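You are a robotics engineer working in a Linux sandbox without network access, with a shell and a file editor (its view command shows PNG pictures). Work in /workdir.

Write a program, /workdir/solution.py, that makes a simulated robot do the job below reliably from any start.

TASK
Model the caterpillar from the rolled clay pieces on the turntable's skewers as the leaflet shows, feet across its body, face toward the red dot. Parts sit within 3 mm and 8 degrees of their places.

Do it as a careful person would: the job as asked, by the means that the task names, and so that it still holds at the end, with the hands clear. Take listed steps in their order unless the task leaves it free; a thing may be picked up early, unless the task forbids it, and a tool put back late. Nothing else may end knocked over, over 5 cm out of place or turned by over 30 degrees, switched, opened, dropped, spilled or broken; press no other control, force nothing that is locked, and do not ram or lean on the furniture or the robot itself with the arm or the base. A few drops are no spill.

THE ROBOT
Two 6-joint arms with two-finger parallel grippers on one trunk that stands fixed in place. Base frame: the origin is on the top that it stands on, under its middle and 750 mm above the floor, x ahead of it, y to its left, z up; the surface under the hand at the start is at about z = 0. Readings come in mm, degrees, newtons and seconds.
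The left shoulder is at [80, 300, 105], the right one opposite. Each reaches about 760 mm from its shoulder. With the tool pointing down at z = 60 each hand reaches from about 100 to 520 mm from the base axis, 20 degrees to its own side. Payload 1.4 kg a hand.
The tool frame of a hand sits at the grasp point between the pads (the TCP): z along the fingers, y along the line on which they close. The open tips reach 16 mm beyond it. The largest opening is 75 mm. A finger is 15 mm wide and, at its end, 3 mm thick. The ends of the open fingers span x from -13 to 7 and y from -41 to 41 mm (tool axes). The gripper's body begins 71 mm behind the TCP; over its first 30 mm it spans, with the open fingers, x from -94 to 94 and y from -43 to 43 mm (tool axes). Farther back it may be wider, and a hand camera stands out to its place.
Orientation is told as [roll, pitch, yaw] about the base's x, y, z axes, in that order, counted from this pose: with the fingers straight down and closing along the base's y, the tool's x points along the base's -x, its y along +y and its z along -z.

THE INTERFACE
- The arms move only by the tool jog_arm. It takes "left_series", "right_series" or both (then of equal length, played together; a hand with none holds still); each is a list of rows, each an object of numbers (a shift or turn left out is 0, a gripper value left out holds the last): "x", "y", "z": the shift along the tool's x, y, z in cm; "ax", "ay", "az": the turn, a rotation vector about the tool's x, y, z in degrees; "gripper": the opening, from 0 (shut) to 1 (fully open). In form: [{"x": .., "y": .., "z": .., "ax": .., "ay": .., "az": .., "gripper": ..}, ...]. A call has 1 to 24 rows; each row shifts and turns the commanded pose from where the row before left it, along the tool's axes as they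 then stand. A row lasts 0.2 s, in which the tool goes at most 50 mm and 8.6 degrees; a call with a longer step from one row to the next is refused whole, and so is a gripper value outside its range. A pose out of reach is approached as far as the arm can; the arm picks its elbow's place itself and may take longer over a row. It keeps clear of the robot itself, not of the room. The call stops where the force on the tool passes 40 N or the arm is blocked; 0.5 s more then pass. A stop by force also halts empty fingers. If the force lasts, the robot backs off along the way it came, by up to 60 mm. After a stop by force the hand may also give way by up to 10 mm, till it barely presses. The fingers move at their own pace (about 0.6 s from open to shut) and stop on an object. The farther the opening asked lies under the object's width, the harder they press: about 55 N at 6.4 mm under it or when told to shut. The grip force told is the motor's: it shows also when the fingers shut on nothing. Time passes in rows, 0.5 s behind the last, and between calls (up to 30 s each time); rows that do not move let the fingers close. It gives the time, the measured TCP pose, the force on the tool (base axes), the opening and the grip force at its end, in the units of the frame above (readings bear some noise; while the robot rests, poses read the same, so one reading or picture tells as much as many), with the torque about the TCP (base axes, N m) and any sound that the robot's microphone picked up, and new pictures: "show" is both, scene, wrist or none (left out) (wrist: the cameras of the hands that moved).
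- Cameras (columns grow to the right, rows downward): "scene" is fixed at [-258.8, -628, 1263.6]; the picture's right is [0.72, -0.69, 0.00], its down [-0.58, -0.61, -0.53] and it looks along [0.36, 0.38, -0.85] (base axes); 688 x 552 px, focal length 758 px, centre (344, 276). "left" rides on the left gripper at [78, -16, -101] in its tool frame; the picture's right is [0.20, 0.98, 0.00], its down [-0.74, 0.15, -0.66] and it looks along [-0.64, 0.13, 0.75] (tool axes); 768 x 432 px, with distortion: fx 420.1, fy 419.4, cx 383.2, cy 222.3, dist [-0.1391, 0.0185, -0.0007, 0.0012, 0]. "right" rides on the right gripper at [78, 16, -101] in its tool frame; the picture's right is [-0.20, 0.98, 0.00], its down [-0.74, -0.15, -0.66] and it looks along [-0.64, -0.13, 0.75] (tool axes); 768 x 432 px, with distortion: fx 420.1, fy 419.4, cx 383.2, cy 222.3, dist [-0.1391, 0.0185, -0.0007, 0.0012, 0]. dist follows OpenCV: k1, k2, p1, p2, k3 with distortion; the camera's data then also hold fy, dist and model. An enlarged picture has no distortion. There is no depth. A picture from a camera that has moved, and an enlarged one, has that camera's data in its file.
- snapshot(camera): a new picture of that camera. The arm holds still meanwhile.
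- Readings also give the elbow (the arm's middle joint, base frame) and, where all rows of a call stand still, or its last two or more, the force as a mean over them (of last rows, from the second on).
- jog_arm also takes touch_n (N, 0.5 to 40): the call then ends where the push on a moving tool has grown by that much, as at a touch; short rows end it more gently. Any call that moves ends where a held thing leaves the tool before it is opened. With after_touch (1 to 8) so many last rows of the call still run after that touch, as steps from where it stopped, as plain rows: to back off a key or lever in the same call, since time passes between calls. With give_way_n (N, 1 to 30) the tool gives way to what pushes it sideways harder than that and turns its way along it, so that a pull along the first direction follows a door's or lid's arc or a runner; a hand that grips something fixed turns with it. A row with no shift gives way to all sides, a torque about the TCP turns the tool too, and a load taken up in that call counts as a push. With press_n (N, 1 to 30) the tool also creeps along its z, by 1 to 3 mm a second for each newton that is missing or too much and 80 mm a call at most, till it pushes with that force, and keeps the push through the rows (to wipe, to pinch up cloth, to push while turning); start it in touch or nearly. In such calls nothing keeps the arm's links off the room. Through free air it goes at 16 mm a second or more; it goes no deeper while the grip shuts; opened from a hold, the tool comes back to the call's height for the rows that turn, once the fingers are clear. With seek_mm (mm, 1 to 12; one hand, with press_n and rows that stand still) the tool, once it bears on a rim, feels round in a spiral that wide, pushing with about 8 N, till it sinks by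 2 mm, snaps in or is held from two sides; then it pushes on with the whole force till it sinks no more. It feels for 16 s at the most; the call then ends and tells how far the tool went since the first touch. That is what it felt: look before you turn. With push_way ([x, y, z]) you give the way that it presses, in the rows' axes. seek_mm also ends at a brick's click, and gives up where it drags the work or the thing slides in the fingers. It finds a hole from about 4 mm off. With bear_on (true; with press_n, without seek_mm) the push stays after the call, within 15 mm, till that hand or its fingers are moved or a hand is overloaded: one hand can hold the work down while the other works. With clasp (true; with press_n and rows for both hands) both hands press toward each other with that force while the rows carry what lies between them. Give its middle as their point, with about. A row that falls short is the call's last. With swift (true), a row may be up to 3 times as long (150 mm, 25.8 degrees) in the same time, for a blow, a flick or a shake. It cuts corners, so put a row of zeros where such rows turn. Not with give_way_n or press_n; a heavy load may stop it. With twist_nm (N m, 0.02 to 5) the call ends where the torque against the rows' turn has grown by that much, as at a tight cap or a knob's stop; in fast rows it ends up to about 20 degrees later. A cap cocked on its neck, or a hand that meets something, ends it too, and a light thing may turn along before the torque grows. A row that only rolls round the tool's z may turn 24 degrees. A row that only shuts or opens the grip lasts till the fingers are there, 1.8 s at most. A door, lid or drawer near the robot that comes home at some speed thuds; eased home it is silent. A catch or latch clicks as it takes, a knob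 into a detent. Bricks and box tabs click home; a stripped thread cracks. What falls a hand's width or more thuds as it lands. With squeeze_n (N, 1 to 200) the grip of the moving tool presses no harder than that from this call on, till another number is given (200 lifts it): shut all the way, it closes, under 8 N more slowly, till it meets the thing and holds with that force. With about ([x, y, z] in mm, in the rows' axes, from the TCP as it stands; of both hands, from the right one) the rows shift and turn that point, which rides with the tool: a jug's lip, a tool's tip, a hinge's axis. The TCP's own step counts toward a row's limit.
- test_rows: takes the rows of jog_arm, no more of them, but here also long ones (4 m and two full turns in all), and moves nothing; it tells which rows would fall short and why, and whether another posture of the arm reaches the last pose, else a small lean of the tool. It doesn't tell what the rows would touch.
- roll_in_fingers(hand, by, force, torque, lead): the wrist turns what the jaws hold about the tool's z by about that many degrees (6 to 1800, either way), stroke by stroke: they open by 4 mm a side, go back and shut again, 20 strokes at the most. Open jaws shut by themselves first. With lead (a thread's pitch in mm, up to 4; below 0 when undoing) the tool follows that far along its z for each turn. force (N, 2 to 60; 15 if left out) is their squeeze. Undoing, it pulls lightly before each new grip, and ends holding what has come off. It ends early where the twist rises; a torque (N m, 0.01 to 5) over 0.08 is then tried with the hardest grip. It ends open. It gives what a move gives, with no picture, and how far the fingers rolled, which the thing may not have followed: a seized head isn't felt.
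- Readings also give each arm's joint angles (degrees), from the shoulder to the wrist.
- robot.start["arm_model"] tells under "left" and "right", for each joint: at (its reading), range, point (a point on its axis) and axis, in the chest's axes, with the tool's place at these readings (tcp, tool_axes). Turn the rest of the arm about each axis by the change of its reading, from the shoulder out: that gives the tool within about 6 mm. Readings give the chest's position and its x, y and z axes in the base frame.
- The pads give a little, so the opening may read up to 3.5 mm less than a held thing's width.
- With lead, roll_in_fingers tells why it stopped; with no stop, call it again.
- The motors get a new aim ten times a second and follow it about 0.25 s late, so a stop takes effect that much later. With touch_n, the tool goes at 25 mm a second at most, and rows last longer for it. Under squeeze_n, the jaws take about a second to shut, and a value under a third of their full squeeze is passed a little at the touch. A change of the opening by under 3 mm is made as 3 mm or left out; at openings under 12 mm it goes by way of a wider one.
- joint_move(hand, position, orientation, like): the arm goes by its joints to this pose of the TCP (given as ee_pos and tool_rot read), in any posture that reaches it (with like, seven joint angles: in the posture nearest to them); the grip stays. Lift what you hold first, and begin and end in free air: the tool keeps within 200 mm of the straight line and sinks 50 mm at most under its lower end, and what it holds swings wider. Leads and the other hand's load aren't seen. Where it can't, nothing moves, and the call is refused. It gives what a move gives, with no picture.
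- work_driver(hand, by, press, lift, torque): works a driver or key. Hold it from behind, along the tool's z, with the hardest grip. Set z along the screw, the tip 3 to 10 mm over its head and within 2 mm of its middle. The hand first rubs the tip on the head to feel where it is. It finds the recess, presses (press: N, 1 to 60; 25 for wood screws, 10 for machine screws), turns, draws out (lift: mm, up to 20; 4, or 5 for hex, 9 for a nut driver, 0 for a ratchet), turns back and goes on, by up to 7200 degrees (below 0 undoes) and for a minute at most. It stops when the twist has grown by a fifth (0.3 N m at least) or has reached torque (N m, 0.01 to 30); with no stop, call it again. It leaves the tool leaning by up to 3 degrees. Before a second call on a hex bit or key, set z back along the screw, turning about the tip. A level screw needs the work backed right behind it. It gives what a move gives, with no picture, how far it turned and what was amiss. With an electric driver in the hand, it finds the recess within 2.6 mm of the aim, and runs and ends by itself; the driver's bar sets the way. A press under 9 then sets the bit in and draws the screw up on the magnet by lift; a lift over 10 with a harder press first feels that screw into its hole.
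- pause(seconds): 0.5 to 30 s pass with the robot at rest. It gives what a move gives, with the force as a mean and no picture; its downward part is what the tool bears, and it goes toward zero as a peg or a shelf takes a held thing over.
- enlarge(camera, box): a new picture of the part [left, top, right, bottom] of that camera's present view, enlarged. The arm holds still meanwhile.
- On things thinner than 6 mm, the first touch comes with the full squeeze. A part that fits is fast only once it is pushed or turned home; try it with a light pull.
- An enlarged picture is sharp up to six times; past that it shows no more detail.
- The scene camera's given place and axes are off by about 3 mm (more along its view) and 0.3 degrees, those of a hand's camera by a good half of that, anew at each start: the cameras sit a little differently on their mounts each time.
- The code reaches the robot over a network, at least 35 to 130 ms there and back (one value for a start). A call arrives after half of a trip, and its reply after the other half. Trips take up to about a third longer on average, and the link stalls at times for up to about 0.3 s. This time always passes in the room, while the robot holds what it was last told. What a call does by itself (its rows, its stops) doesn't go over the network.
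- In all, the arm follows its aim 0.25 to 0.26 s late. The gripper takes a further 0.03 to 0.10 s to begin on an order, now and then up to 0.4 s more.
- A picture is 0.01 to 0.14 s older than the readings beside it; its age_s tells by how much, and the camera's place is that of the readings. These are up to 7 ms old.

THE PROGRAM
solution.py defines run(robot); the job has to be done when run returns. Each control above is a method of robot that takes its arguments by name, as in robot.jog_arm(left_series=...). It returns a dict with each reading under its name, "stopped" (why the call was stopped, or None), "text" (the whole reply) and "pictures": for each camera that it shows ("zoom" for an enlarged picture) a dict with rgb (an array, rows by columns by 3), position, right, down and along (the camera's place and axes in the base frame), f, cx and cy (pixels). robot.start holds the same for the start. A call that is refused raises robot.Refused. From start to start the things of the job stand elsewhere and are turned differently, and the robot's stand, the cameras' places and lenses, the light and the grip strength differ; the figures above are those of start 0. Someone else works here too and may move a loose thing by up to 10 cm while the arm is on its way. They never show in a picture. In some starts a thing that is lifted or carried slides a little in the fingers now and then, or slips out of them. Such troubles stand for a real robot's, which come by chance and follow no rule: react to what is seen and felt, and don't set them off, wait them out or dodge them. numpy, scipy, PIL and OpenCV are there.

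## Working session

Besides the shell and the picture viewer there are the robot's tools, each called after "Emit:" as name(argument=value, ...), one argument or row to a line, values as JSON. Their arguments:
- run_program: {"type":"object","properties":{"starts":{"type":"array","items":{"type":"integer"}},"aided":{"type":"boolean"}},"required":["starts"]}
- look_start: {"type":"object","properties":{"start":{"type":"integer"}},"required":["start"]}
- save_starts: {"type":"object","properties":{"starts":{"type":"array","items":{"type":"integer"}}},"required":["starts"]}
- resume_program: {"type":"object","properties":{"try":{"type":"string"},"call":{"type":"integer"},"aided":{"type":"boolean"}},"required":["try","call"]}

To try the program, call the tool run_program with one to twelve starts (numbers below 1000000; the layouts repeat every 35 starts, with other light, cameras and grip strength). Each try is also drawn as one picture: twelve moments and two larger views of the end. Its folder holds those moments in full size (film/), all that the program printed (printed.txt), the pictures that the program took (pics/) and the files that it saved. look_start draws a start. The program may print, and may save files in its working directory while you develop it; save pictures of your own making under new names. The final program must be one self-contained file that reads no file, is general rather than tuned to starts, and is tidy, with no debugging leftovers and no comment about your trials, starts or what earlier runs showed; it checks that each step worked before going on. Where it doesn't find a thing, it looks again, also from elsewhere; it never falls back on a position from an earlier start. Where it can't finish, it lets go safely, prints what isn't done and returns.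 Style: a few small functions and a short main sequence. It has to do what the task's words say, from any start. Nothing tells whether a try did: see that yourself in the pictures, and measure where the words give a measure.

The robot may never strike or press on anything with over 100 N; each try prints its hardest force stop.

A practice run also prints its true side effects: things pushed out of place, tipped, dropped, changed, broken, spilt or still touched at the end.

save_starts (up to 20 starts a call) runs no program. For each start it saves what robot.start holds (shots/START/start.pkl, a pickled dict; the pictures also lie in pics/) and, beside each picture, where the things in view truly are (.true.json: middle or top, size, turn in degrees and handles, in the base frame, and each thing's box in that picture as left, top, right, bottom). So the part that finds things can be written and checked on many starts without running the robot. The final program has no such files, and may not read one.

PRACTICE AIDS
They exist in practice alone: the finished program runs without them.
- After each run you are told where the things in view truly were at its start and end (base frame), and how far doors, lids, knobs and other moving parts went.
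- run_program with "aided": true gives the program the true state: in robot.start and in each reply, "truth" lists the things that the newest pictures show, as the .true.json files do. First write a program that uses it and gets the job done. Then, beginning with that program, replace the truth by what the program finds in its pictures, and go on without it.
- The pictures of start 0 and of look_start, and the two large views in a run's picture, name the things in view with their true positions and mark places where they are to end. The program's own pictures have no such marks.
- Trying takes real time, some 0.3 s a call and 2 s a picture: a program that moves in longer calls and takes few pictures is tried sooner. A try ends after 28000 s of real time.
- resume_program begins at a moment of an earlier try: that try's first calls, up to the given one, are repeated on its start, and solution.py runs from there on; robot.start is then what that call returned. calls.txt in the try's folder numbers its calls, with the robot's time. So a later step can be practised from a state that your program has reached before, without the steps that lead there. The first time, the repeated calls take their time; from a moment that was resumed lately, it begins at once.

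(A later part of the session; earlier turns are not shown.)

```bash
cd /workdir; cat src/h_plan.py
```

```text
# ---------------------------------------------------------------- choosing grips and ways

OPEN, APPROACH, HOVER, DETOUR = 10, 45, 35, 25
NOTCH, NOTCH_DEPTH, PAST = 14, 4.6, 2
# Where there is no room for a square pinch: shallow ones, and skewed ones in which the part rights itself.
SQUARE, MAKESHIFT = np.zeros((1, 6)), np.vstack([grid([0], [0], [-3.5, -6.5], [0], [0], [0]),
                                                 grid([0], [0], [-2.5], [-10, 0, 10], [0], [-12, 0, 12])])


def raised(T, by):
    return pose(by * Z) @ T


def withdrawn(tools, by=APPROACH):
    return tools @ pose(-by * Z)


def pinching(kind, tools):
    """The tool poses that bring their origins between the fingertips, toward the edge that is lower."""
    x = 1 - 3 * np.clip(2 * tools[..., 2, 0], -1, 1)
    return tools @ pose(-np.multiply.outer(x, X) - (16 - kind.tip_room) * Z)


def grip_widths(kind):
    """The width pinched at each of the grid's attitudes in a part's frame; infinite where the pads would not hold."""
    across = ATTITUDES[:, :, :1, :3, 1]
    if kind is FEELER:
        return np.broadcast_to(np.where(abs(across[..., 2]) < 0.6, 17, np.inf), ATTITUDES.shape[:3])
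    widths = np.ceil(2 * abs(across @ kind.skin.T).max(-1))
    firm = abs(across[..., 2]) * widths / 2 < max(min(kind.foot, kind.beads[0, 3]) - 6, 0.1)
    if kind is FEET:
        firm &= abs(across).max(-1) > 0.999
    if kind is HEAD:
        firm &= (abs(across @ unit(kind.circles[1:, :3]).T) < 0.9).all(-1)
    return np.broadcast_to(np.where(firm, widths, np.inf), ATTITUDES.shape[:3])


def way_costs(room, arm, stations, widths, but=None):
    """How awkward it is to pass through some tool poses with the fingers opened round these widths."""
    widths = np.broadcast_to(widths, stations[0].shape[:-2])
    costs = np.where(np.isfinite(widths), 0, np.inf)
    for tools in stations:
        for width in np.unique(widths[np.isfinite(costs)]):
            chosen = np.isfinite(costs) & (widths == width)
            costs[chosen] = np.maximum(costs[chosen], room.costs(arm, tools[chosen], width + OPEN, (3, 8), but))
    return costs


def sight_costs(arm, kind, grips):
    """How badly the camera sees a part at these poses in the tool; of a feeler, the tip has to show."""
    eye = arm.mount()[:3, 3]
    off = angle(apply(inv(grips), eye), Z) - 38
    if kind is not FEELER:
        return (off / 14) ** 2
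    tips = apply(grips, -kind.foot * Z).reshape(-1, 3)
    hidden = np.any([shape.hides(eye, tips, 2.6) for shape in hand_shapes(15.5)], 0)
    return (off / 9) ** 2 + 10 * hidden.reshape(off.shape)


def seating_costs(room, arm, seat, tools, widths):
    """For the tool poses at a seat: their costs, and how far short of it the part is best let go."""
    sight = sight_costs(arm, seat.kind, inv(tools) @ room.turntable @ seat.pose)
    widths = np.where(sight < 10, widths, np.inf)
    above = way_costs(room, arm, [raised(tools, seat.depth + HOVER), raised(tools, seat.depth)], widths)
    widths, heights = np.where(np.isfinite(above), widths, np.inf), np.minimum([2, 9, 18], seat.depth / 2)
    costs = np.array([way_costs(room, arm, [raised(tools, h), withdrawn(raised(tools, h))], widths) + h / 2 for h in heights])
    return np.maximum(above, costs.min(0)) + sight, heights[costs.argmin(0)]


def onward_costs(room, seat):
    """For each arm and each grip of the grid, the cost of bringing the part to its seat in that grip."""
    kind, onward = seat.kind, {}
    for arm in room.arms:
        tools = room.turntable @ seat.pose @ pinching(kind, ATTITUDES)
        costs = seating_costs(room, arm, seat, tools, grip_widths(kind))[0]
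        spins = 360 // kind.period
        costs = np.tile(costs.reshape(spins, -1, *costs.shape[1:]).min(0), (spins, 1, 1))
        onward[arm] = np.mean([np.minimum(np.roll(costs, slip, -1), costs + 12) for slip in (-1, 0, 1)], 0)
    return onward


def any_grip(arms):
    return dict.fromkeys(arms, np.zeros(ATTITUDES.shape[:3]))


def with_detour(onward):
    """A grip that cannot seat the part still serves to set it down more upright, or within the other arm's reach."""
    tilts = (angle(ATTITUDES[..., :3, 2], -Z) - 40).clip(min=0)
    return {arm: np.minimum(costs, DETOUR + tilts / 5) for arm, costs in onward.items()}


def grasp_costs(room, part, onward, pinches=SQUARE):
    """The tool poses that take a part, and for each arm their costs."""
    pinches = pinches[:, None, None, None]
    tools = pinching(part.kind, part.pose @ ATTITUDES @ twist(pinches))
    stations, widths = [withdrawn(tools), tools, raised(tools, APPROACH)], grip_widths(part.kind)
    return tools, np.array([costs + way_costs(room, arm, stations, np.where(np.isfinite(costs), widths, np.inf), part)
                            + abs(pinches) @ [0, 0, 1.5, 0.3, 0, 0.3] + (arm is not room.busy)
                            for arm, costs in onward.items()])


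def best_grasp(room, part, onward):
    """The arm, tool pose and pinched width of the best way to take a part that the robot finds in reach."""
    for pinches in SQUARE, MAKESHIFT:
        tools, costs = grasp_costs(room, part, onward, pinches)
        costs += DICE.uniform(0, 0.5, costs.shape)
        for _ in range(60):
            best = np.unravel_index(costs.argmin(), costs.shape)
            if np.isinf(costs[best]):
                break
            arm, tool = list(onward)[best[0]], tools[best[1:]]
            room.take_turn(arm)
            if arm.reaches([withdrawn(tool), tool, raised(tool, APPROACH)]):
                return arm, tool, grip_widths(part.kind)[best[2:]]
            costs[best[0]] += 100 / (gap(tools, tool)[1] + 0.01)
    raise Crowded(f'no way to take the {part.kind.name}')


def best_seating(room, arm, seat):
    """The tool pose at which the load would sit on its seat and the height to let go at, or None."""
    tools = room.turntable @ seat.pose @ turn(Z, np.arange(0, 360, seat.kind.period)) @ inv(arm.load.pose)
    costs, heights = seating_costs(room, arm, seat, tools, arm.width())
    return (tools[costs.argmin()], heights[costs.argmin()]) if costs.min() < DETOUR + 10 else None


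def best_rest(room, arm, onward):
    """The tool pose for setting the load down on a free bit of the board, where it is then best taken again."""
    room.take_turn(arm)
    kind, beads = arm.load.kind, room.beads(arm, None)
    spots = apply(room.board, grid(np.arange(-115, 116, 10), np.arange(-350, 351, 10), [BOARD_TOP]))
    free = np.minimum((norm(spots[:, None] - beads[:, :3]) - beads[:, 3]).min(1), norm(spots - room.turntable[:3, 3]) - 118)
    taker = min(onward, key=lambda other: onward[other].min())
    far = np.max([norm(spots - other.base()[:3, 3]) for other in (arm, taker)], 0)
    costs = np.where(free > kind.radius + 12, (90 - free.clip(max=90)) / 10 + (far - 400).clip(min=0) / 25, np.inf)
    chosen = DICE.choice(np.argsort(costs)[:150], 4000)
    attitudes = DICE.choice(ATTITUDES[:, abs(SLANTS) <= 30][:, :, abs(PITCHES) <= 60].reshape(-1, 4, 4), 4000)
    poses = pose(axes=(attitudes @ arm.load.pose)[:, :3, :3])
    tips = carry(poses @ inv(arm.load.pose), hand_corners(arm.width() + OPEN)[:12])
    heights, tilts = np.maximum(kind.height(poses), -tips[..., 2].min(1)), angle(poses[:, :3, 2], Z)
    poses[:, :3, 3] = spots[chosen] + np.outer(heights + 0.7, Z)
    tools = poses @ inv(arm.load.pose)
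    rolls = (kind is BOBBLE) & (tilts > 33) & (abs(tilts - 55) > 3) & (abs(tilts - 77) > 3)  # elsewhere it lies still
    costs = (costs[chosen] + 2 * heights - kind.height(poses) + tilts / 5 + 10 * rolls
             + way_costs(room, arm, [tools, withdrawn(tools), raised(tools, APPROACH)], arm.width()))
    costs = {i: costs[i] + min(grasp_costs(room, Part(kind, settled(room, kind, poses[i])), onward)[1].min(), DETOUR + 10)
             for i in np.argsort(costs)[:20] if np.isfinite(costs[i])}
    for tool in tools[sorted(costs, key=costs.get)]:
        if arm.reaches([raised(tool, APPROACH), tool, withdrawn(tool)]):
            return tool
    raise OutOfReach(f'no free place to set the {kind.name} down')


def settled(room, kind, T):
    """A seen pose with what must hold for a part at rest; a spin that makes no odds brings its y axis level."""
    if kind is COLLAR and T[2, 2] < 0:
        T = T @ turn(X, 180)
    spin, tilt = np.degrees(np.arctan2(T[2, 1], T[2, 0])), angle(T[:3, 2], Z)
    T = T @ turn(Z, spin)
    if tilt < 6:
        T = T @ turn(Y, tilt)
    if kind is FEELER and 50 < tilt < 120 and np.ptp(room.floor(carry(T, kind.beads)[:, :3])) == 0:
        T = T @ turn(Y, tilt - 81)
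    if kind.period > 15:
        T = T @ turn(Z, -spin)
    floors = np.array([0, BOARD_TOP, TURNTABLE_TOP]) - (T[2, 3] - kind.height(T))
    sink = floors[abs(floors).argmin()]
    return raised(T, sink * (abs(sink) < 3.5))
```

```bash
cd /workdir; cat src/i_task.py
```

```text
# ---------------------------------------------------------------- the steps

def is_sure(kind, fit):
    tilt_error = np.sqrt(np.diag(np.linalg.inv(fit.certainty)))[3:5].max()
    return kind is FEELER or fit.marks > (kind is HEAD) and tilt_error < 5


def examine(room, part):
    """Look closely at a sighted part, from more sides till it is sure which way it lies. None if it is not there."""
    kind, found = part.kind, []
    for bearing, slant in zip(DICE.uniform(0, 360) + np.array([0, 90, 210, 330]), (8, 55, 55, 55)):
        place = part.pose[:3, 3]
        arm = room.view(place, (200, 250, 320), apply(turn(Z, bearing) @ turn(Y, slant), Z))
        notice(room, arm.look())
        nearby = {norm(p.pose[:3, 3] - place): p for p in room.loose if p.kind is kind}
        part = nearby[min(nearby)] if min(nearby, default=np.inf) < 25 else part
        fit = recognise(arm.look(part.pose[:3, 3], kind.radius + 10), kind, pose(part.pose[:3, 3]), [4, 8, 100, 100])
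        threaded = norm(apply(room.turntable, SKEWERS)[:, :2] - fit.pose[:2, 3]).min() < 5
        if fit.quality > 0.55 and not threaded:
            found.append(Part(kind, settled(room, kind, fit.pose), 1 if is_sure(kind, fit) else 0.9))
        if found[-1].examined() if found else fit.quality < 0.4:
            break
    if kind is BOBBLE and len(found) > 2 and all(angle(p.pose[:3, 2], Z) < 15 for p in found):
        found = [Part(kind, pose(found[0].pose[:3, 3]))]  # its flat shows from no side, so it stands on it
    found = sorted(found, key=lambda p: (-p.score, p.pose[2, 2]))[:1]
    room.loose = best_parts(room, found + [other for other in room.loose if other is not part])
    return found[0] if found else None


def find(room, kind):
    """Examine the likeliest sighting of a kind; failing that, survey anew and then search the hidden places."""
    for attempt in range(60):
        sightings = [part for part in room.loose if part.kind is kind]
        part = sightings and examine(room, max(sightings, key=lambda part: part.score + DICE.uniform(0, 0.1)))
        if part:
            return part
        if attempt == 0:
            survey(room)
        elif len(room.unseen):
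            search(room)
        else:
            break
    raise Trouble(f'no {kind.name} is to be seen')


def look_again(room, arm, part, spread):
    """The pose of a part that should be near where it was; None if it is not."""
    picture = arm.look(part.pose[:3, 3], part.kind.radius + 10)
    for other in room.built_parts(part):
        picture = picture.behind(other.kind.solids, other.pose)
    fit = recognise(picture, part.kind, part.pose, spread)
    return fit.pose if fit.quality > 0.5 else None


def ease(arm, goal, within=1):
    """Go gently to a pose near things; True if the tool got there, or touched only just short of it."""
    with suppress(Stopped):
        arm.straight(goal, within, touch_n=10)
    return gap(arm.tool(), goal)[0] < 4


def approach(room, part, onward):
    """Bring open fingers before a part and see that it lies as planned; gives the arm, its goal and the part's width."""
    kind = part.kind
    for _ in range(3):
        arm, tool, width = best_grasp(room, part, onward)
        arm.grip(width + OPEN)
        room.travel(arm, backward(arm.base(), withdrawn(tool)))
        planned, seen = part.pose, look_again(room, arm, part, [3, 2, 25, 25] if kind is FEELER else [3, 2, 8, 8])
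        if seen is None:
            break
        part.pose = seen if kind is not FEELER else settled(room, kind, seen)
        if gap(seen, planned)[0] < 6 and (kind.difference(part.pose, planned) < 8 or not part.examined()):
            return arm, pose(seen[:3, 3] - planned[:3, 3]) @ tool, width
    raise Trouble(f'the {kind.name} does not lie as it did')


def grasp(room, part, onward):
    arm, tool, width = approach(room, part, onward)
    arm.straight(withdrawn(tool, 20), 2)
    if ease(arm, tool):
        arm.grip(0)
        if abs(arm.width() + 1.5 - width) < 4:
            arm.load = Part(part.kind, inv(arm.tool()) @ part.pose)
            arm.load.pose[1, 3] = 0
            return arm
    release(arm, width)
    raise Trouble(f'the fingers missed the {part.kind.name}')


def release(arm, width):
    arm.load = None
    arm.grip(width + OPEN)
    arm.straight(withdrawn(arm.tool()))


def measure_load(room, arm):
    """See how the part sits in the fingers; gives by how much that has changed."""
    kind, before = arm.load.kind, arm.load.pose
    seen = look_again(room, arm, Part(kind, arm.tool() @ before), [3, 3, 12, 12]) if arm.holds() else None
    if seen is None:
        raise Trouble(f'the {kind.name} has slipped')
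    arm.load.pose = inv(arm.tool()) @ seen
    arm.errors[16:19] -= 0.3 * np.clip(arm.load.pose[1, 3], -1, 1) * arm.given_mount[1, :3]  # it is midway between the pads
    return gap(arm.load.pose, before)[0], kind.difference(arm.load.pose, before)


def set_down(room, arm, onward):
    tool = best_rest(room, arm, onward)
    room.travel(arm, backward(arm.base(), raised(tool, APPROACH)))
    ease(arm, tool)
    room.loose.append(Part(arm.load.kind, pose((arm.tool() @ arm.load.pose)[:3, 3]), 0.9))
    release(arm, arm.width())


def take_up(room, part, onward):
    arm = grasp(room, part, onward)
    room.loose = [other for other in room.loose if other is not part]
    arm.straight(raised(arm.tool(), APPROACH))
    measure_load(room, arm)
    return arm


def make_room(room, part):
    """Move a close neighbour away from a part that cannot be taken."""
    near = [other for other in room.loose if other is not part and gap(other.pose, part.pose)[0] < 100]
    if not near:
        raise Trouble(f'the {part.kind.name} is out of reach')
    other = examine(room, min(near, key=lambda other: gap(other.pose, part.pose)[0] + DICE.uniform(0, 30)))
    if other:
        with suppress(Crowded):
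            set_down(room, take_up(room, other, any_grip(room.arms)), any_grip(room.arms))


def fetch(room, seat):
    """Take up a part in a grip that can seat it, setting it down and taking it anew till it is so."""
    for _ in range(8):
        part, onward = find(room, seat.kind), onward_costs(room, seat)
        try:
            arm = take_up(room, part, with_detour(onward))
        except Crowded:
            make_room(room, part)
            continue
        if part.examined() and best_seating(room, arm, seat):
            return arm
        set_down(room, arm, onward)
    raise Trouble(f'no grip serves to seat the {seat.kind.name}')


def sight_turntable(room, arm):
    """Where the turntable stands as this camera sees it from here."""
    fit = Fit([arm.look()], room.model(), room.turntable, [2.5, 0.6], (10, 6, 4, 3))
    if fit.quality < 0.55:
        raise Trouble('the turntable is not where it was')
    return fit.pose


def sight_seat(room, arm, seat):
    """The seat's pose as the camera sees it from here: a feeler goes by the head, all else by the turntable."""
    try: turntable = sight_turntable(room, arm)
    except Trouble:
        if seat.kind is not FEELER: raise
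        turntable=room.turntable
    if seat.kind is not FEELER:
        return turntable @ seat.pose
    head = turntable @ HEAD_SEAT.pose
    picture = arm.look(head[:3, 3], 36)
    for other in set(SEATS[-2:]) & set(room.built):
        picture = picture.behind(FEELER.solids, turntable @ room.built[other])
    if arm.load:
        picture = picture.behind(FEELER.solids, arm.tool() @ arm.load.pose)
    fit = recognise(picture, HEAD, head, [1.5, 1.5, 2, 5])
    if fit.quality < 0.5:
        raise Trouble('the head cannot be made out')
    return pose((fit.pose @ inv(HEAD_SEAT.pose) @ seat.pose)[:3, 3], turntable[:3, :3])


def tool_for(arm, goal):
    """The tool pose that brings the load to a goal with the least turn."""
    period = arm.load.kind.period
    tools = goal @ turn(Z, np.arange(0, 360, period if period > 15 else 1)) @ inv(arm.load.pose)
    return tools[gap(tools, arm.tool())[1].argmin()]


def thread_on(room, arm, seat):
    """Line the load up over its seat, see that it threads on, lower it and let go."""
    seating = best_seating(room, arm, seat)
    if not seating:
        raise Trouble(f'the {seat.kind.name} cannot be seated in this grip')
    tool, height = seating
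    room.travel(arm, backward(arm.base(), raised(tool, seat.depth + HOVER)))
    for _ in range(1 if seat.kind is BOBBLE else 4):  # a bobble may turn in the fingers unseen
        measure_load(room, arm)
        goal = sight_seat(room, arm, seat)
        arm.straight(raised(tool_for(arm, goal), seat.depth + 8), 1.5)
        measure_load(room, arm)
        tool, entered = tool_for(arm, goal), max(seat.depth - 8, height)
        arm.straight(raised(tool, seat.depth + 3), 0.7)
        if ease(arm, raised(tool, entered), 1.5) and np.less(measure_load(room, arm), (3, 10)).all():
            for above in np.linspace(entered, height, 2 + int(seat.depth / 20))[1:]:
                ease(arm, raised(tool, above), 0.9 if seat.kind is FEELER else 2)
            room.built[seat] = seat.pose
            return release(arm, arm.width())
        arm.straight(raised(tool, seat.depth + HOVER))
    raise Trouble(f'the {seat.kind.name} does not thread on')


def sight_seated(room, arm, seat):
    """The pose of a seat's part, or None. Of a feeler only the knob counts, which can only sway sideways."""
    goal, spread = sight_seat(room, arm, seat), [2.5, 1.5, 6, 6] if seat.kind is FEELER else [1, 4, 4, 30]
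    seen = look_again(room, arm, Part(seat.kind, goal), spread)
    if seen is None or norm((seen - goal)[:2, 3]) > 8 or angle(seen[:3, 2], Z) > 25:
        return None
    if seat.kind is FEELER:
        ray = (seen - arm.eye())[:3, 3]
        seen = pose(seen[:3, 3] - ray * (seen - goal)[2, 3] / ray[2], goal[:3, :3])
    return room.turntable @ seat.pose @ inv(goal) @ seen


def inspect(room, seat):
    """The part that is on a seat, if any, and whether it sits true."""
    kind, place = seat.kind, room.turntable @ seat.pose
    arm = room.view(place[:3, 3], (200, 250, 320), (3 if kind is FEELER else 1.2) * Z - room.turntable[:3, 1])
    seen = sight_seated(room, arm, seat)
    if seen is None:
        return None, False
    if kind is FEELER:
        return Part(kind, seen), gap(seen, place)[0] < 2.6 + 0.1 * room.faults.get(seat, 0)
    return Part(kind, seen), (seen - place)[2, 3] < 2.5 and (kind.period == 15 or kind.difference(seen, place) < 5)


def straighten(room, seat, part):
    """Take hold of a part on its seat, and turn or press it home."""
    arm = grasp(room, part, any_grip(room.arms))
    try:
        measure_load(room, arm)
        goal = room.turntable @ seat.pose
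        goal[:2, 3] = (arm.tool() @ arm.load.pose)[:2, 3]
        ease(arm, raised(tool_for(arm, goal), 0.5), 0.8)
    finally:
        release(arm, arm.width())


def best_nudge(room, place, part):
    """The arm, tool pose and direction for pushing a feeler's knob to its place with the corners of the fingertips."""
    pitches = np.radians(PITCHES).clip(min=0)
    knobs = np.c_[7 + NOTCH_DEPTH * np.cos(pitches), 0 * pitches, np.where(pitches > 0, 16 + NOTCH_DEPTH * np.sin(pitches), 13)]
    tools, lean = (ATTITUDES @ pose(-knobs))[:, abs(SLANTS) <= 16][:, :, abs(PITCHES - 25) <= 55], part.pose[:3, 3] - place
    ways = unit(np.cross(tools[..., :3, 1], -Z))
    tools = pose(place + lean - 2.5 * ways) @ tools
    costs = np.array([way_costs(room, arm, [withdrawn(tools), tools], NOTCH - OPEN, part) + 2 * (arm is not room.busy)
                      for arm in room.arms]) + (angle(ways, -lean) / 20) ** 2 - 5 * tools[..., 2, 0].clip(max=0)
    best = np.unravel_index(costs.argmin(), costs.shape)
    if np.isinf(costs[best]):
        raise Crowded('no way to stand the feeler up')
    note('nudge',room.arms[best[0]].side,lean,ways[best[1:]],att(tools[best[1:]]),costs[best])
    return room.arms[best[0]], tools[best[1:]], ways[best[1:]]


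def nudge(room, seat, part):
    """Push a leaning feeler just past the vertical, where its hole holds it. Its knob lies in the notch between the
    fingertips, unheld, so that the loose head and the other feeler are not shaken."""
    place = (room.turntable @ seat.pose)[:3, 3]
    arm, start, way = best_nudge(room, place, part)
    arm.grip(NOTCH)
    room.travel(arm, backward(arm.base(), withdrawn(start)))
    arm.straight(withdrawn(start, 15), 2)
    before = look_again(room, arm, part, [2.5, 1.5, 6, 6])
    if before is None:
        raise Trouble('the feeler is not where it was')
    lean, knob = part.pose[:3, 3] - place, before
    start = pose((before - part.pose)[:3, 3]) @ start
    ease(arm, start, 1.2)
    DEV['seq']+=[f'd{angle(way,-lean):.0f} {arm.side[0]}{att(start)[6:9]}']
    for _ in range(14):
        moved, gone = (knob - before)[:3, 3], (arm.tool() - start)[:3, 3]
        left = (-PAST * unit(lean) - lean - moved) * [1, 1, 0]
        DEV['seq']+=[f'{gone@way:.1f}:{-unit(lean)@(lean+moved):.1f},{np.cross(Z,-unit(lean))@(lean+moved):.1f}']
        if left @ -unit(lean) < 0.6 or norm(gone) > norm(lean) + PAST + 6:
            break
        arm.shift((way * 2 if norm(moved) < 1 else unit(left) * min(0.8 * norm(left), 2)) - gone[2] / 2 * Z)
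        knob = look_again(room, arm, Part(FEELER, knob), [2.5, 1.5, 6, 6])
        if knob is None:
            break
    DEV['seq']+=[tilts()]
    arm.straight(pose(-6 * way) @ start)
    arm.straight(withdrawn(start))


def doubt(room, seat, within=65):
    """Have a seat inspected next, and then those so near it whose parts can turn or lean."""
    near = [other for other in room.built if other.kind in (FEET, HEAD, FEELER) and gap(other.pose, seat.pose)[0] < within]
    room.doubted = list(dict.fromkeys([seat] + near + room.doubted))


def put_on(room, seat):
    thread_on(room, fetch(room, seat), seat)
    doubt(room, seat)


def verify(room, seat):
    """Note whether a seat's part is on it, and set it right if need be. A part once seen on a skewer stays there."""
    covered = seat.kind is FEET and SEATS[SEATS.index(seat) + 4] in room.built
    part, true = (None, False) if covered else inspect(room, seat)
    room.doubted.remove(seat)
    if part:
        room.built[seat], room.faults[seat] = inv(room.turntable) @ part.pose, 0 if true else room.faults.get(seat, 0) + 1
    elif seat not in room.faults or seat.kind is FEELER:
        room.built.pop(seat, None)
    if part and 0 < room.faults[seat] < 7:
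        doubt(room, seat)
        (nudge if seat.kind is FEELER else straighten)(room, seat, part)


def back_off(arm):
    """Rise straight up, as far as the arm can, to above the skewers."""
    for height in (240, 200, 160, 120, 80):
        with suppress(Trouble):
            return arm.straight(raised(arm.tool(), max(height - arm.tool()[2, 3], 10)))


def recover(room):
    """Get clear, find out what has moved, and empty the hand."""
    back_off(room.busy)
    for arm in room.arms:
        if arm.load:
            arm.grip(0)
            arm.load = arm.load if arm.holds() else None
    survey(room)
    for arm in room.arms:
        if arm.load:
            set_down(room, arm, any_grip([arm]))


def prepare(room):
    """Calibrate both arms on the turntable and survey the table; begin anew if things move meanwhile."""
    for _ in range(5):
        try:
            room.turntable = None
            for arm in room.arms:
                room.travel(arm, overlook(arm))
            for arm in room.arms:
                calibrate(room, arm)
            if not room.arms[0].learn(find_turntable(room, room.arms[0]), room.turntable):
                raise Trouble('the turntable was moved')
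            survey(room)
            return True
        except Trouble as trouble:
            print(f'{trouble}; looking again')
    return False


def build(room):
    """Put on the parts in their order and inspect them; after any trouble, look round and go on."""
    troubles, upset = [], False
    for _ in range(300):
        todo = room.doubted + [seat for seat in SEATS if seat not in room.built]
        if not todo or troubles.count(len(room.built)) > 9:
            return
        try:
            if upset:
                recover(room)
            upset = False
            (verify if room.doubted else put_on)(room, todo[0])
        except Trouble as trouble:
            print(f'{trouble}; looking again')
            doubt(room, todo[0], np.inf)
            troubles.append(len(room.built))
            upset = True


def withdraw(room):
    """Set down what a hand still holds, and get the arms out of the way."""
    for _ in range(3):
        with suppress(Trouble):
            if any(arm.load for arm in room.arms):
                recover(room)
            return room.travel(room.busy, overlook(room.busy))


def report(room):
    missing = [seat.kind.name for seat in SEATS if seat not in room.built]
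    askew = [seat.kind.name for seat in room.built if room.faults.get(seat, 1)]
    print(f'Not done. Missing: {missing}. Not seen to sit true: {askew}.' if missing or askew else 'The caterpillar is done.')


def run(robot):
    room = Room(robot)
    if prepare(room):
        build(room)
    withdraw(room)
    report(room)
```

```bash
cd /workdir; cat src/y_dev.py; cat /tmp/z_test26.py; cat dev/feel.py; cat dev/sub.py; cat dev/off.py; ls dev; ls runs | tail -30
```

```text
import resource,pickle,time,sys,traceback
np.set_printoptions(precision=1,suppress=True,linewidth=200)
LOG=[];DEV={'t':0,'calls':0,'room':None,'truth':None}
NAMES={'pair of clay feet':FEET,'grey clay ball':GREY,'red clay ball':RED,'cream clay ball':CREAM,'brown clay ball':BROWN,'yellow clay bobble':BOBBLE,'blue clay collar':COLLAR,'green clay head':HEAD,'red clay feeler':FEELER}
_file=open('dev.txt','w')
def note(*a): print(f"[{DEV['calls']} t{DEV['t']:.0f} v{len(LOG)-1}]",*a,file=_file,flush=True)
class Spy:
    def __init__(s,robot): s.robot=robot;s.start=robot.start;s.Refused=robot.Refused
    def __getattr__(s,name):
        def call(**k):
            r=getattr(s.robot,name)(**k);DEV['calls']+=name!='test_rows';DEV['t']=r.get('t',DEV['t'])
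            if r.get('pictures'): DEV['truth']=r.get('truth')
            if name=='test_rows' and 'short' in r['text'] and DEV.get('balk')!=DEV['calls']: DEV['balk']=DEV['calls'];note('      balk',r['text'][:110])
            if r.get('stopped'): note('STOP',r['stopped'])
            if 'sound' in r.get('text','').lower(): note('SOUND',[l for l in r['text'].split('\n') if 'sound' in l.lower()])
            return r
        return call
_look=Arm.look
def look(arm,point=None,radius=40):
    pic=_look(arm,point,radius);fr=sys._getframe(1);tag=fr.f_code.co_name
    if tag=='look_again': tag=fr.f_back.f_code.co_name
    f=f'v{len(LOG):03d}_{tag}.jpg';room=DEV['room']
    LOG.append(dict(file=f,tag=tag,f=pic.f,cx=pic.centre[0],cy=pic.centre[1],eye=pic.pose,tool=arm.tool(),width=arm.width(),side=arm.side,truth=DEV['truth'],reading=arm.reading(),point=point,cast=arm.cast,call=DEV['calls'],
        load=arm.load and (arm.load.kind.name,arm.load.pose.copy()),turntable=room.turntable,board=room.board,leaflet=room.leaflet,built=len(room.built),loose=[(p.kind.name,p.pose,p.score) for p in room.loose],errors=[a.errors.copy() for a in room.arms],fits=[]))
    cv2.imwrite(f,pic.rgb[:,:,::-1],[cv2.IMWRITE_JPEG_QUALITY,97,cv2.IMWRITE_JPEG_SAMPLING_FACTOR,cv2.IMWRITE_JPEG_SAMPLING_FACTOR_444])
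    if len(LOG)%10==0: pickle.dump(LOG,open('log.pkl','wb'))
    return pic
Arm.look=look
_init=Room.__init__
def init(s,robot): _init(s,robot);DEV['room']=s
Room.__init__=init
_recognise=recognise
def recognise(picture,kind,guess,spread):
    fit=_recognise(picture,kind,guess,spread);LOG[-1]['fits'].append((kind.name,guess,spread,fit.pose,fit.quality,fit.marks))
    T=[t for t in DEV['truth'] or [] if NAMES.get(t['name']) is kind];t=min(T,key=lambda t:norm(t['centre']-fit.pose[:3,3]),default=None)
    note('  ',LOG[-1]['tag'],kind.name,f'q{fit.quality:.2f} m{fit.marks} at',fit.pose[:3,3],f'tilt {angle(fit.pose[:3,2],Z):.0f} moved',(fit.pose-guess)[:3,3],f'{kind.difference(fit.pose,guess):.1f}',*(('true',t['centre'],t['tilt'],t['yaw']) if t else ()))
    return fit
_straight=Arm.straight
def straight(arm,goal,within=np.inf,*a,**k):
    n=DEV['calls']
    try: return _straight(arm,goal,within,*a,**k)
    finally:
        if within<100: note('      straight',within,DEV['calls']-n,'err',(arm.tool()-goal)[:3,3],f'{gap(arm.tool(),goal)[1]:.1f}deg F',np.array(arm.reply[arm.side+'_wrist_force']),arm.width())
Arm.straight=straight
def spy(name,show):
    f=globals()[name]
    def g(*a,**k):
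        try: r=f(*a,**k)
        except Trouble as e: note(name,'TROUBLE',type(e).__name__,e,[f.name for f in traceback.extract_tb(e.__traceback__) if f.name!='g']);raise
        s=show(r,*a)
        if s: note(name,*s)
        return r
    globals()[name]=g
def att(T): return f'pitch {np.degrees(np.arcsin(T[2,0]*.999999)):.0f} slant {np.degrees(np.arcsin(T[2,1])):.0f}'
spy('best_grasp',lambda r,room,part,on:(part.kind.name,f"{DEV['cost']:.1f}",r[0].side,att(r[1]),r[2]))
spy('grasp_costs',lambda r,*a:DEV.update(cost=r[1].min()) or (('MAKESHIFT',r[1].min()) if len(r[0])>1 else None))
spy('best_seating',lambda r,*a:(att(r[0]),r[1]) if r else ('none',))
spy('best_rest',lambda r,room,arm,on:(r[:3,3],att(r),f'tilt {angle((r@arm.load.pose)[:3,2],Z):.0f}'))
spy('sight_turntable',lambda r,room,arm:(untwist(inv(room.turntable)@r),))
spy('calibrate',lambda r,room,arm:(arm.side,arm.errors,arm.cast*100))
spy('survey',lambda r,room:(len(room.loose),*[f'{p.kind.name[:5]} {p.score:.2f} {p.pose[:2,3].astype(int)}' for p in room.loose]))
spy('inspect',lambda r,room,seat:(seat.kind.name,r[1],(untwist(inv(room.turntable@seat.pose)@r[0].pose)) if r[0] else None))
spy('sight_seat',lambda r,*a:DEV.update(goal=r))
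spy('put_on',lambda r,room,seat:(seat.kind.name,'DONE',f'cpu {time.process_time():.0f} rss {resource.getrusage(0).ru_maxrss//1024}'))
for _n in ('recover','verify'): spy(_n,lambda *a:None)
for _n in ('straighten','search','nudge','make_room'): spy(_n,lambda *a:('done',))
_run=run
def run(robot):
    pickle.dump(robot.start,open('start.pkl','wb'))
    try: _run(Spy(robot))
    except Exception: note(traceback.format_exc());print(traceback.format_exc()[-600:])
    pickle.dump(LOG,open('log.pkl','wb'));print('built',len(DEV['room'].built),'t',DEV['t'],'calls',DEV['calls'],'pics',len(LOG))
def resumed(robot,run,index):
    import glob,os
    run=glob.glob(f'/workdir/runs/{run}')[0];L=pickle.load(open(run+'/log.pkl','rb'));e=L[index]
    class R: start=pickle.load(open(run+'/start.pkl' if os.path.exists(run+'/start.pkl') else f"/workdir/shots/{run.split('start')[1]}/start.pkl",'rb'))
    room=Room(R);K={k.name:k for k in KINDS};spy=Spy(robot)
    room.turntable,room.board,room.leaflet=e['turntable'],e['board'],e['leaflet'];room.built={s:s.pose for s in SEATS[:e['built']]};room.faults=dict.fromkeys(room.built,0)
    room.loose=[Part(K[k],T,s) for k,T,s in e['loose']];room.unseen=np.zeros((0,3))
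    for a,er in zip(room.arms,e['errors']):
        a.errors,a.robot,a.reply=er,spy,robot.start;a.cast=[x['cast'] for x in L if x['side']==a.side][-1]
        if a.side==e['side']: room.busy=a;a.load=e['load'] and Part(K[e['load'][0]],e['load'][1])
    return room
def truth(name,near):
    return min([t for t in DEV['truth'] if name in t['name']],key=lambda t:norm(np.subtract(t['centre'],near)))

def tilts():
    F=sorted([t for t in DEV['truth'] if 'feeler' in t['name'] and 165<t['centre'][2]<250],key=lambda t:-t['centre'][1])
    return '/'.join(str(t['tilt']) for t in F)
def run(robot):
    global PAST
    name='020_start7' if robot.start['t']<1500 else '020_start37'
    room=resumed(robot,name,-1)
    DEV['dev']=lambda way,part,place:f'd{angle(way,place-part.pose[:3,3]):.0f}'
    for arm in room.arms:
        L=pickle.load(open(f'/workdir/runs/{name}/log.pkl','rb'))
        y=np.median([(inv(e['tool'])@e['fits'][0][3])[1,3] for e in L if e['tag']=='measure_load' and e['side']==arm.side and e['fits']])
        arm.errors=arm.errors.copy();arm.errors[16:19]-=y*arm.given_mount[1,:3]
    for i in range(8):
        try:
            seat=SEATS[13+i%2];place=room.turntable@seat.pose;DEV['seq']=[]
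            PAST=4;a=DICE.uniform(0,6.28);part,true=inspect(room,seat)
            if true: nudge(room,seat,Part(FEELER,pose([1*np.cos(a),1*np.sin(a),0])@place))
            PAST=2
            for n in range(4):
                room.faults[seat]=n
                part,true=inspect(room,seat);note('RESULT',i%2,true,*(DEV['seq'] if n else ()),'->',tilts(),(part.pose-place)[:2,3]);DEV['seq']=[];room.built[seat]=inv(room.turntable)@part.pose
                if true: break
                nudge(room,seat,part)
        except Trouble as e: note('RESULT',e);back_off(room.busy)
    pickle.dump(LOG,open('log.pkl','wb'))
exec(open('/workdir/dev/lib.py').read())
for run in sys.argv[1:]:
  for d in sorted(glob.glob(f'/workdir/runs/{run}*')):
    L=log(os.path.basename(d));print('==',d[14:]);last=None
    for i,e in enumerate(L):
        if e['built']<13 or not e['truth']: continue
        H=[t for t in e['truth'] if 'head' in t['name']]
        F=sorted([t for t in e['truth'] if 'feeler' in t['name'] and 165<t['centre'][2]<186],key=lambda t:t['centre'][1])
        if not H: continue
        s=' '.join(f"{'+' if t['centre'][1]>H[0]['centre'][1] else '-'}{t['tilt']}{'^' if t['centre'][2]>175.5 else ''}" for t in F)+('L' if e['load'] else '')+f" h{H[0]['tilt']}/{H[0]['yaw']:.0f}"
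        if s!=last and F: print(f'v{i}:{s}',end=' | ')
        last=s
    print()
def sub(f,a,b):
    s=open('/workdir/src/'+f).read();assert s.count(a)==1,(f,a,s.count(a));open('/workdir/src/'+f,'w').write(s.replace(a,b))
def between(f,a,b,new):
    s=open('/workdir/src/'+f).read();i=s.index(a);j=s.index(b,i) if b else len(s);open('/workdir/src/'+f,'w').write(s[:i]+new+s[j:])
import os;os.makedirs('/tmp/off',exist_ok=True);os.chdir('/tmp/off')
exec(open('/workdir/solution.py').read())
def offline(run,index=-1):
    import glob
    class R:
        start=pickle.load(open(glob.glob(f'/workdir/runs/{run}')[0]+'/start.pkl','rb'));Refused=Exception
    return resumed(R,run,index)
b.sh
data.py
feel.py
kin.py
lib.py
montage.py
off.py
r1.py
s.py
shapefit.py
sub.py
t.sh
vis.py
013_start39
013_start9
014_start10
014_start7
015_start14
015_start2
015_start4
015_start7
016_start2
017_start14
018_start14
019_start12
019_start19
019_start37
019_start4
019_start7
020_start19
020_start37
020_start4
020_start7
021_start7
022_start7
023_start7
024_start7
025_start7
026_start7
027_start7
028_start7
029_start7
030_start7
```

```bash
cd /workdir; diff /tmp/src_c7/i_task.py src/i_task.py | grep '^<' ; ls /tmp/z_test2*.py; grep -h RESULT runs/030_start7/dev.txt | cut -c1-230
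```

```text
<     turntable = sight_turntable(room, arm)
<             room.built.append(seat)
< def stands_upright(room, eye, knob, goal):
<     """A feeler is loose in its hole. It may lean a little more inward, where the higher rim holds it."""
<     knob = eye + (knob - eye) * (goal - eye)[2] / (knob - eye)[2]
<     return norm((knob - goal - 0.8 * unit((apply(room.turntable, SKEWERS[0]) - goal) * [1, 1, 0]))) < 2.9
<     kind = seat.kind
<     steepness, spread = (3, [2.5, 1.5, 6, 6]) if kind is FEELER else (1.2, [1, 4, 4, 30])
<     arm = room.view((room.turntable @ seat.pose)[:3, 3], (200, 250, 320), steepness * Z - room.turntable[:3, 1])
<     goal = sight_seat(room, arm, seat)
<     seen = look_again(room, arm, Part(kind, goal), spread)
<     if seen is None or norm((seen - goal)[:2, 3]) > 8 or angle(seen[:3, 2], Z) > 25:
<         true = stands_upright(room, arm.eye()[:3, 3], seen[:3, 3], goal[:3, 3])
<     else:
<         true = kind.period == 15 or kind.difference(seen, goal) < 5
<     return Part(kind, seen), true and (seen - goal)[2, 3] < 2.5
< def replant(room, seat, part):
<     """Draw a leaning feeler out and stand it in again."""
<     room.built.remove(seat)
<     part = Part(FEELER, pose(part.pose[:3, 3]), 0.9)
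<     thread_on(room, take_up(room, part, onward_costs(room, seat)), seat)
<         room.faults[seat] = 0 if true else room.faults.get(seat, 0) + 1
<     stays = part or seat in room.faults and seat.kind is not FEELER
<     room.built = [other for other in room.built if other is not seat] + [seat] * bool(stays)
<         (replant if seat.kind is FEELER else straighten)(room, seat, part)
/tmp/z_test21.py
/tmp/z_test22.py
/tmp/z_test23.py
/tmp/z_test24.py
/tmp/z_test25.py
/tmp/z_test26.py
[30 t1316 v10] RESULT 0 False -> 10/0 [0.8 5.4]
[46 t1339 v16] RESULT 0 False d7 l29  0.4:-5.5,0.0 2.7:-5.3,0.1 5.3:3.3,-2.2 9/0 -> 9/0 [-3.1 -3.3]
[70 t1368 v25] RESULT 0 False d32 l70  -0.2:-4.5,0.0 2.7:-4.4,0.9 5.1:-2.9,-0.3 6.5:-0.7,0.5 8.5:1.0,-0.4 8.9:1.7,-0.4 4/0 -> 5/0 [2.4 2.3]
[96 t1398 v35] RESULT 0 False d32 l29  0.4:-3.3,0.0 2.4:-3.6,0.0 4.2:-3.6,0.9 6.9:-0.4,3.3 7.1:-0.1,3.0 6.9:1.2,2.0 6.7:2.8,1.3 6/0 -> 6/0 [-1.  -3.1]
[151 t1454 v57] RESULT 1 False -> 10/9 [3.3 3.2]
[187 t1500 v70] RESULT 1 False d44 r-19 -0.0:-4.5,0.0 2.3:-5.1,-0.2 4.1:-4.6,-0.8 6.1:-4.0,-2.8 6.2:-2.7,-2.6 7.3:-1.1,-3.5 7.5:-0.6,-3.8 7.5:-0.5,-3.7 7.0:-0.3,-4.0 6.1:-0.3,-3.9 10/8 -> 10/8 [-2.7  3.2]
[223 t1543 v85] RESULT 1 False d65 l65  -0.7:-4.2,-0.0 0.9:-4.5,0.3 2.3:-4.3,0.2 4.3:-3.7,0.9 5.0:-2.9,1.3 5.4:-1.5,2.9 5.6:-0.7,4.2 4.6:-0.3,3.3 4.0:0.3,2.5 4.2:0.0,2.9 3.7:-0.1,2.6 2.1:-0.1,2.3 10/10 -> 10/10 [3.3 3.5]
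[251 t1584 v96] RESULT 1 False d46 r-19 -0.2:-4.8,0.0 0.5:-5.1,1.2 1.7:-5.1,1.2 3.8:-3.4,1.0 5.3:-2.0,1.6 6.0:-1.2,2.0 8.2:0.7,1.8 10.4:2.5,0.5 10/4 -> 10/10 [-2.3 -5.1]
[283 t1613 v110] RESULT 0 False -> 10/7 [ 3.5 -3.3]
[316 t1643 v122] RESULT 0 True d14 r-29 0.5:-4.8,-0.0 1.1:-3.1,0.1 2.7:-1.5,-0.1 4.9:-0.5,0.2 6.6:0.0,0.2 8.7:-1.5,-1.9 11.4:0.3,-0.5 11.4:0.8,-0.3 13.4:2.9,-0.1 1/10 -> 0/8 [-0.4  0.7]
[324 t1650 v128] RESULT 1 False -> 0/8 [-3.4  1.8]
[350 t1680 v137] RESULT 1 False d13 r70  -0.3:-3.9,-0.0 1.6:-3.1,-0.9 2.6:-3.4,-0.6 4.7:-1.7,0.0 7.2:0.7,-0.1 8.0:1.7,-0.6 0/3 -> 0/12 [ 3.7 -5. ]
[378 t1711 v149] RESULT 1 True d7 r29  0.1:-6.2,-0.0 1.4:-6.1,-0.2 3.1:-6.6,-0.2 4.9:-5.7,0.2 7.5:-3.4,-0.0 9.9:-0.9,0.0 11.3:0.8,0.0 12.1:1.0,0.5 13.6:2.5,0.2 0/3 -> 0/4 [-1.8  1.5]
[406 t1739 v162] RESULT 0 False -> 10/5 [-3.8 -3.4]
[439 t1774 v175] RESULT 0 False d57 r65  -0.0:-5.1,0.0 1.8:-4.9,-0.8 3.6:-3.1,-2.0 3.8:-3.5,-1.7 4.0:-3.0,-2.1 4.9:-1.0,-3.6 4.7:-0.8,-3.7 4.1:-0.5,-3.2 4.5:-0.2,-3.5 3.8:-0.1,-2.8 8/5 -> 8/5 [ 2.3 -3.4]
[480 t1824 v191] RESULT 0 False d56 l-19 -0.6:-4.1,-0.0 1.7:-4.1,-0.4 2.9:-4.0,0.7 3.2:-3.6,1.0 4.0:-3.7,0.9 6.1:-2.2,2.1 7.1:-1.1,4.1 7.1:1.0,3.2 6.2:0.2,2.9 6.1:0.7,3.1 4.2:0.4,2.5 2.7:0.4,2.3 2.7:0.3,2.5 9/10 -> 9/10 [-3.7 -2.5
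[506 t1853 v200] RESULT 0 False d19 l70  0.0:-4.5,0.0 2.4:-4.2,0.1 5.1:-2.9,-0.6 6.8:-1.3,-0.9 8.8:0.8,-0.6 9.0:1.7,0.4 1/9 -> 10/9 [1.1 5.1]
[540 t1888 v213] RESULT 1 False -> 7/9 [-3.7  2.5]
[570 t1926 v223] RESULT 1 True d4 r29  0.2:-4.5,0.0 1.4:-3.9,0.1 2.5:-4.2,0.2 4.8:-4.1,0.0 7.6:-2.1,-0.3 9.3:-0.3,-0.3 11.3:1.7,0.1 7/1 -> 7/2 [ 1.3 -1.7]
[578 t1932 v229] RESULT 0 False -> 7/2 [-3.8  0.3]
[602 t1954 v239] RESULT 0 True d10 r19  0.1:-3.9,-0.0 0.9:-3.3,0.3 3.5:-3.3,-0.1 5.5:-3.2,-1.5 6.8:-1.8,-0.9 8.6:0.8,0.3 10.0:2.1,0.3 3/2 -> 3/2 [ 2.  -0.2]
[630 t1977 v252] RESULT 1 False -> 8/12 [ 3.9 -4.6]
[661 t2010 v264] RESULT 1 True d10 r29  0.2:-6.1,-0.0 1.6:-6.1,0.1 3.4:-6.3,-0.0 5.9:-4.5,-0.3 7.4:-3.3,0.2 10.4:0.0,-0.1 11.2:0.5,0.2 11.8:1.1,0.3 13.1:2.3,0.4 8/3 -> 8/4 [-1.9  1.1]
```

```bash
cd /workdir; for i in 022 023 024 025 026 027; do echo == $i; grep -h RESULT runs/${i}_start7/dev.txt | cut -c1-110 | head -14; done
```

```text
== 022
[49 t1323 v10] RESULT (0, 1, 5) k0 [3, 1] ([4, 1], [4, 10], [0, 11], [5, 11])
== 023
== 024
[88 t1383 v19] RESULT 0 True [10, 0] [-5.   1.7] [7, 0] [0.6 3.6] [6, 0] [0.4 3.3] [0, 0] [ 0.5 -0.2]
[244 t1579 v51] RESULT 1 False [0, 7] [-0.6 -3. ] [0, 4] [ 0.3 -2.2] [0, 9] [4.6 1.7] [0, 5] [-2.1  1.7] [0, 8
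== 025
[11 t1294 v4] RESULT the head cannot be made out
[45 t1327 v13] RESULT the head cannot be made out
[66 t1347 v21] RESULT unseen
[113 t1396 v35] RESULT (1, True, True) k1 pitch 30 slant 8 7 3 [-1.6  0.2] w16.0 1 [ 0.3 -0.1] -> 0 [0.5 0.4]
[140 t1428 v42] RESULT unseen
[188 t1476 v56] RESULT (1, False, False) k1 pitch 40 slant 8 7 2 [-0.7 -0.7] w15.4 1 [-0.  -0.5] -> 0 [0.8 0.5
[218 t1511 v63] RESULT unseen
[251 t1542 v73] RESULT unseen
[287 t1576 v83] RESULT unseen
[332 t1624 v97] RESULT (1, False, False) k1 pitch 40 slant 8 7 9 [ 1.2 -4.9] w16.0 2 [0.6 0.2] -> 9 [-0.3 -4.9
[347 t1643 v102] RESULT unseen
[368 t1662 v110] RESULT unseen
[388 t1681 v118] RESULT unseen
[410 t1701 v126] RESULT unseen
== 026
[44 t1327 v13] RESULT (1, True, False) k0 pitch 60 slant 0 9/0 10/4 [1.2 4.6] w15.7 1/7 [-0.5 -0.3] -> 1/7 [-0
[74 t1365 v22] RESULT (1, False, False) k1 pitch 60 slant 0 1/7 0/4 [1.4 2.3] w16.0 12/3 [-0.1 -0.3] -> 12/9 [
[104 t1400 v31] RESULT (5, True, False) k0 pitch 70 slant 0 12/9 9/9 [1.  4.7] w16.0 3/9 [-0.1  0.1] -> 10/9 [
[130 t1425 v40] RESULT (1, True, True) k0 pitch 70 slant 0 10/9 9/9 [2.2 5. ] w16.0 3/9 [-0.  -0.4] -> 10/8 [-
[159 t1458 v49] RESULT (1, True, False) k0 pitch 60 slant 0 10/8 9/9 [3.9 4.6] w16.0 3/9 [ 0.3 -0.7] -> 3/9 [-
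[190 t1499 v58] RESULT (1, False, False) k1 pitch 60 slant 0 3/9 7/7 [-3.2  4.1] w15.4 7/2 [ 0.2 -0.9] -> 7/3 
[214 t1527 v67] RESULT (5, True, False) k0 pitch 60 slant 0 7/3 0/3 [ 1.2 -0.2] w15.1 1/3 [-0.2  0.1] -> 9/3 [
[240 t1558 v76] RESULT (1, True, True) k0 pitch 60 slant 0 9/3 9/4 [2.5 4.8] w15.7 2/4 [-0.3 -0.3] -> 2/4 [-1.
[270 t1596 v85] RESULT (1, True, False) k1 pitch 60 slant 0 2/4 3/6 [-1.3  3.5] w15.4 13/1 [-0.6 -0.4] -> 12/0
[300 t1637 v94] RESULT (1, False, False) k0 pitch 60 slant 0 12/0 10/0 [2.  4.9] w15.7 2/7 [-0.5 -1. ] -> 12/8
[325 t1661 v103] RESULT (5, True, False) k0 pitch 69 slant -8 12/8 9/8 [0.2 4.9] w15.7 2/9 [-0.1 -0.5] -> 12/9
[350 t1687 v112] RESULT (1, True, True) k0 pitch 70 slant 0 12/9 9/10 [-0.3  4.9] w15.7 1/9 [-0.3  0. ] -> 0/6
[378 t1722 v121] RESULT (1, True, False) k1 pitch 70 slant 0 0/6 11/6 [-0.3  3.4] w15.4 12/0 [ 0. -0.] -> 12/7
[407 t1760 v130] RESULT (1, False, False) k0 pitch 70 slant 0 12/7 9/7 [1.3 4.9] w15.7 2/13 [-0.5 -0.7] -> 10/
== 027
[3 t1281 v-1] RESULT left pitch 69 slant -8 [-16.4  18.4  87.3  61.3 -69.7  95.1]
[18 t1295 v-1] RESULT down 0.3,-0.1,3.2 0.3,0.2,4.0 -0.6,0.3,3.4 -0.8,0.2,3.8 -0.7,-0.3,2.9 -0.7,-0.2,4.0 -1.3
[29 t1306 v-1] RESULT up 0.2,0.0,-2.9 0.2,-0.1,-4.1 0.8,-0.1,-3.8 0.1,0.3,-6.2 0.7,0.3,-6.0 1.3,0.0,-5.5 0.5,-
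[66 t1326 v21] RESULT down 1.0,0.1,0.9 <0.5,0.9,-0.6> 0.6,-0.3,0.6 <0.7,0.5,-1.1> 0.7,-0.4,0.6 <-0.1,0.4,-0.9>
[99 t1344 v43] RESULT up -0.2,0.0,-3.5 <0.2,-0.0,-0.8> -0.8,0.3,-4.4 <0.1,-0.1,-0.6> -0.2,-0.4,-5.5 <0.2,-0.4,
[107 t1362 v43] RESULT long -0.4,0.6,1.6 -1.8,0.5,5.5 -0.5,-0.8,0.2 0.6,-0.2,1.1 -0.8,0.5,3.3 -1.0,0.6,5.9 -1.
[110 t1374 v43] RESULT right pitch 59 slant 8 [ 18.4  15.7  84.4  64.7  58.6 -98.1]
[127 t1389 v43] RESULT down 0.8,1.0,1.3 0.6,-0.2,0.5 0.5,-0.3,0.3 1.2,-0.8,-0.8 0.7,-0.2,0.3 0.7,-0.3,0.5 0.3,
[138 t1400 v43] RESULT up -0.6,0.4,-2.5 -0.1,0.3,-3.1 -0.3,-0.2,-6.0 -1.0,1.0,-6.9 -0.3,1.4,-5.3 -1.0,1.3,-6.0
[172 t1418 v65] RESULT down -0.2,-0.4,1.5 <0.7,0.9,-0.4> 0.3,0.1,2.9 <0.9,1.4,-0.9> 0.8,0.3,3.0 <0.7,1.3,-0.6>
[205 t1435 v87] RESULT up -0.9,0.7,-2.7 <0.4,1.6,-0.4> -0.1,0.5,-1.9 <0.5,1.1,-1.1> -0.3,0.4,-0.6 <0.6,1.2,-0.
[213 t1453 v87] RESULT long 0.1,0.2,1.8 -0.1,0.0,2.6 0.2,0.3,0.4 -0.4,-0.6,1.2 -1.1,0.7,2.5 -0.1,-0.2,4.1 -0.2
```

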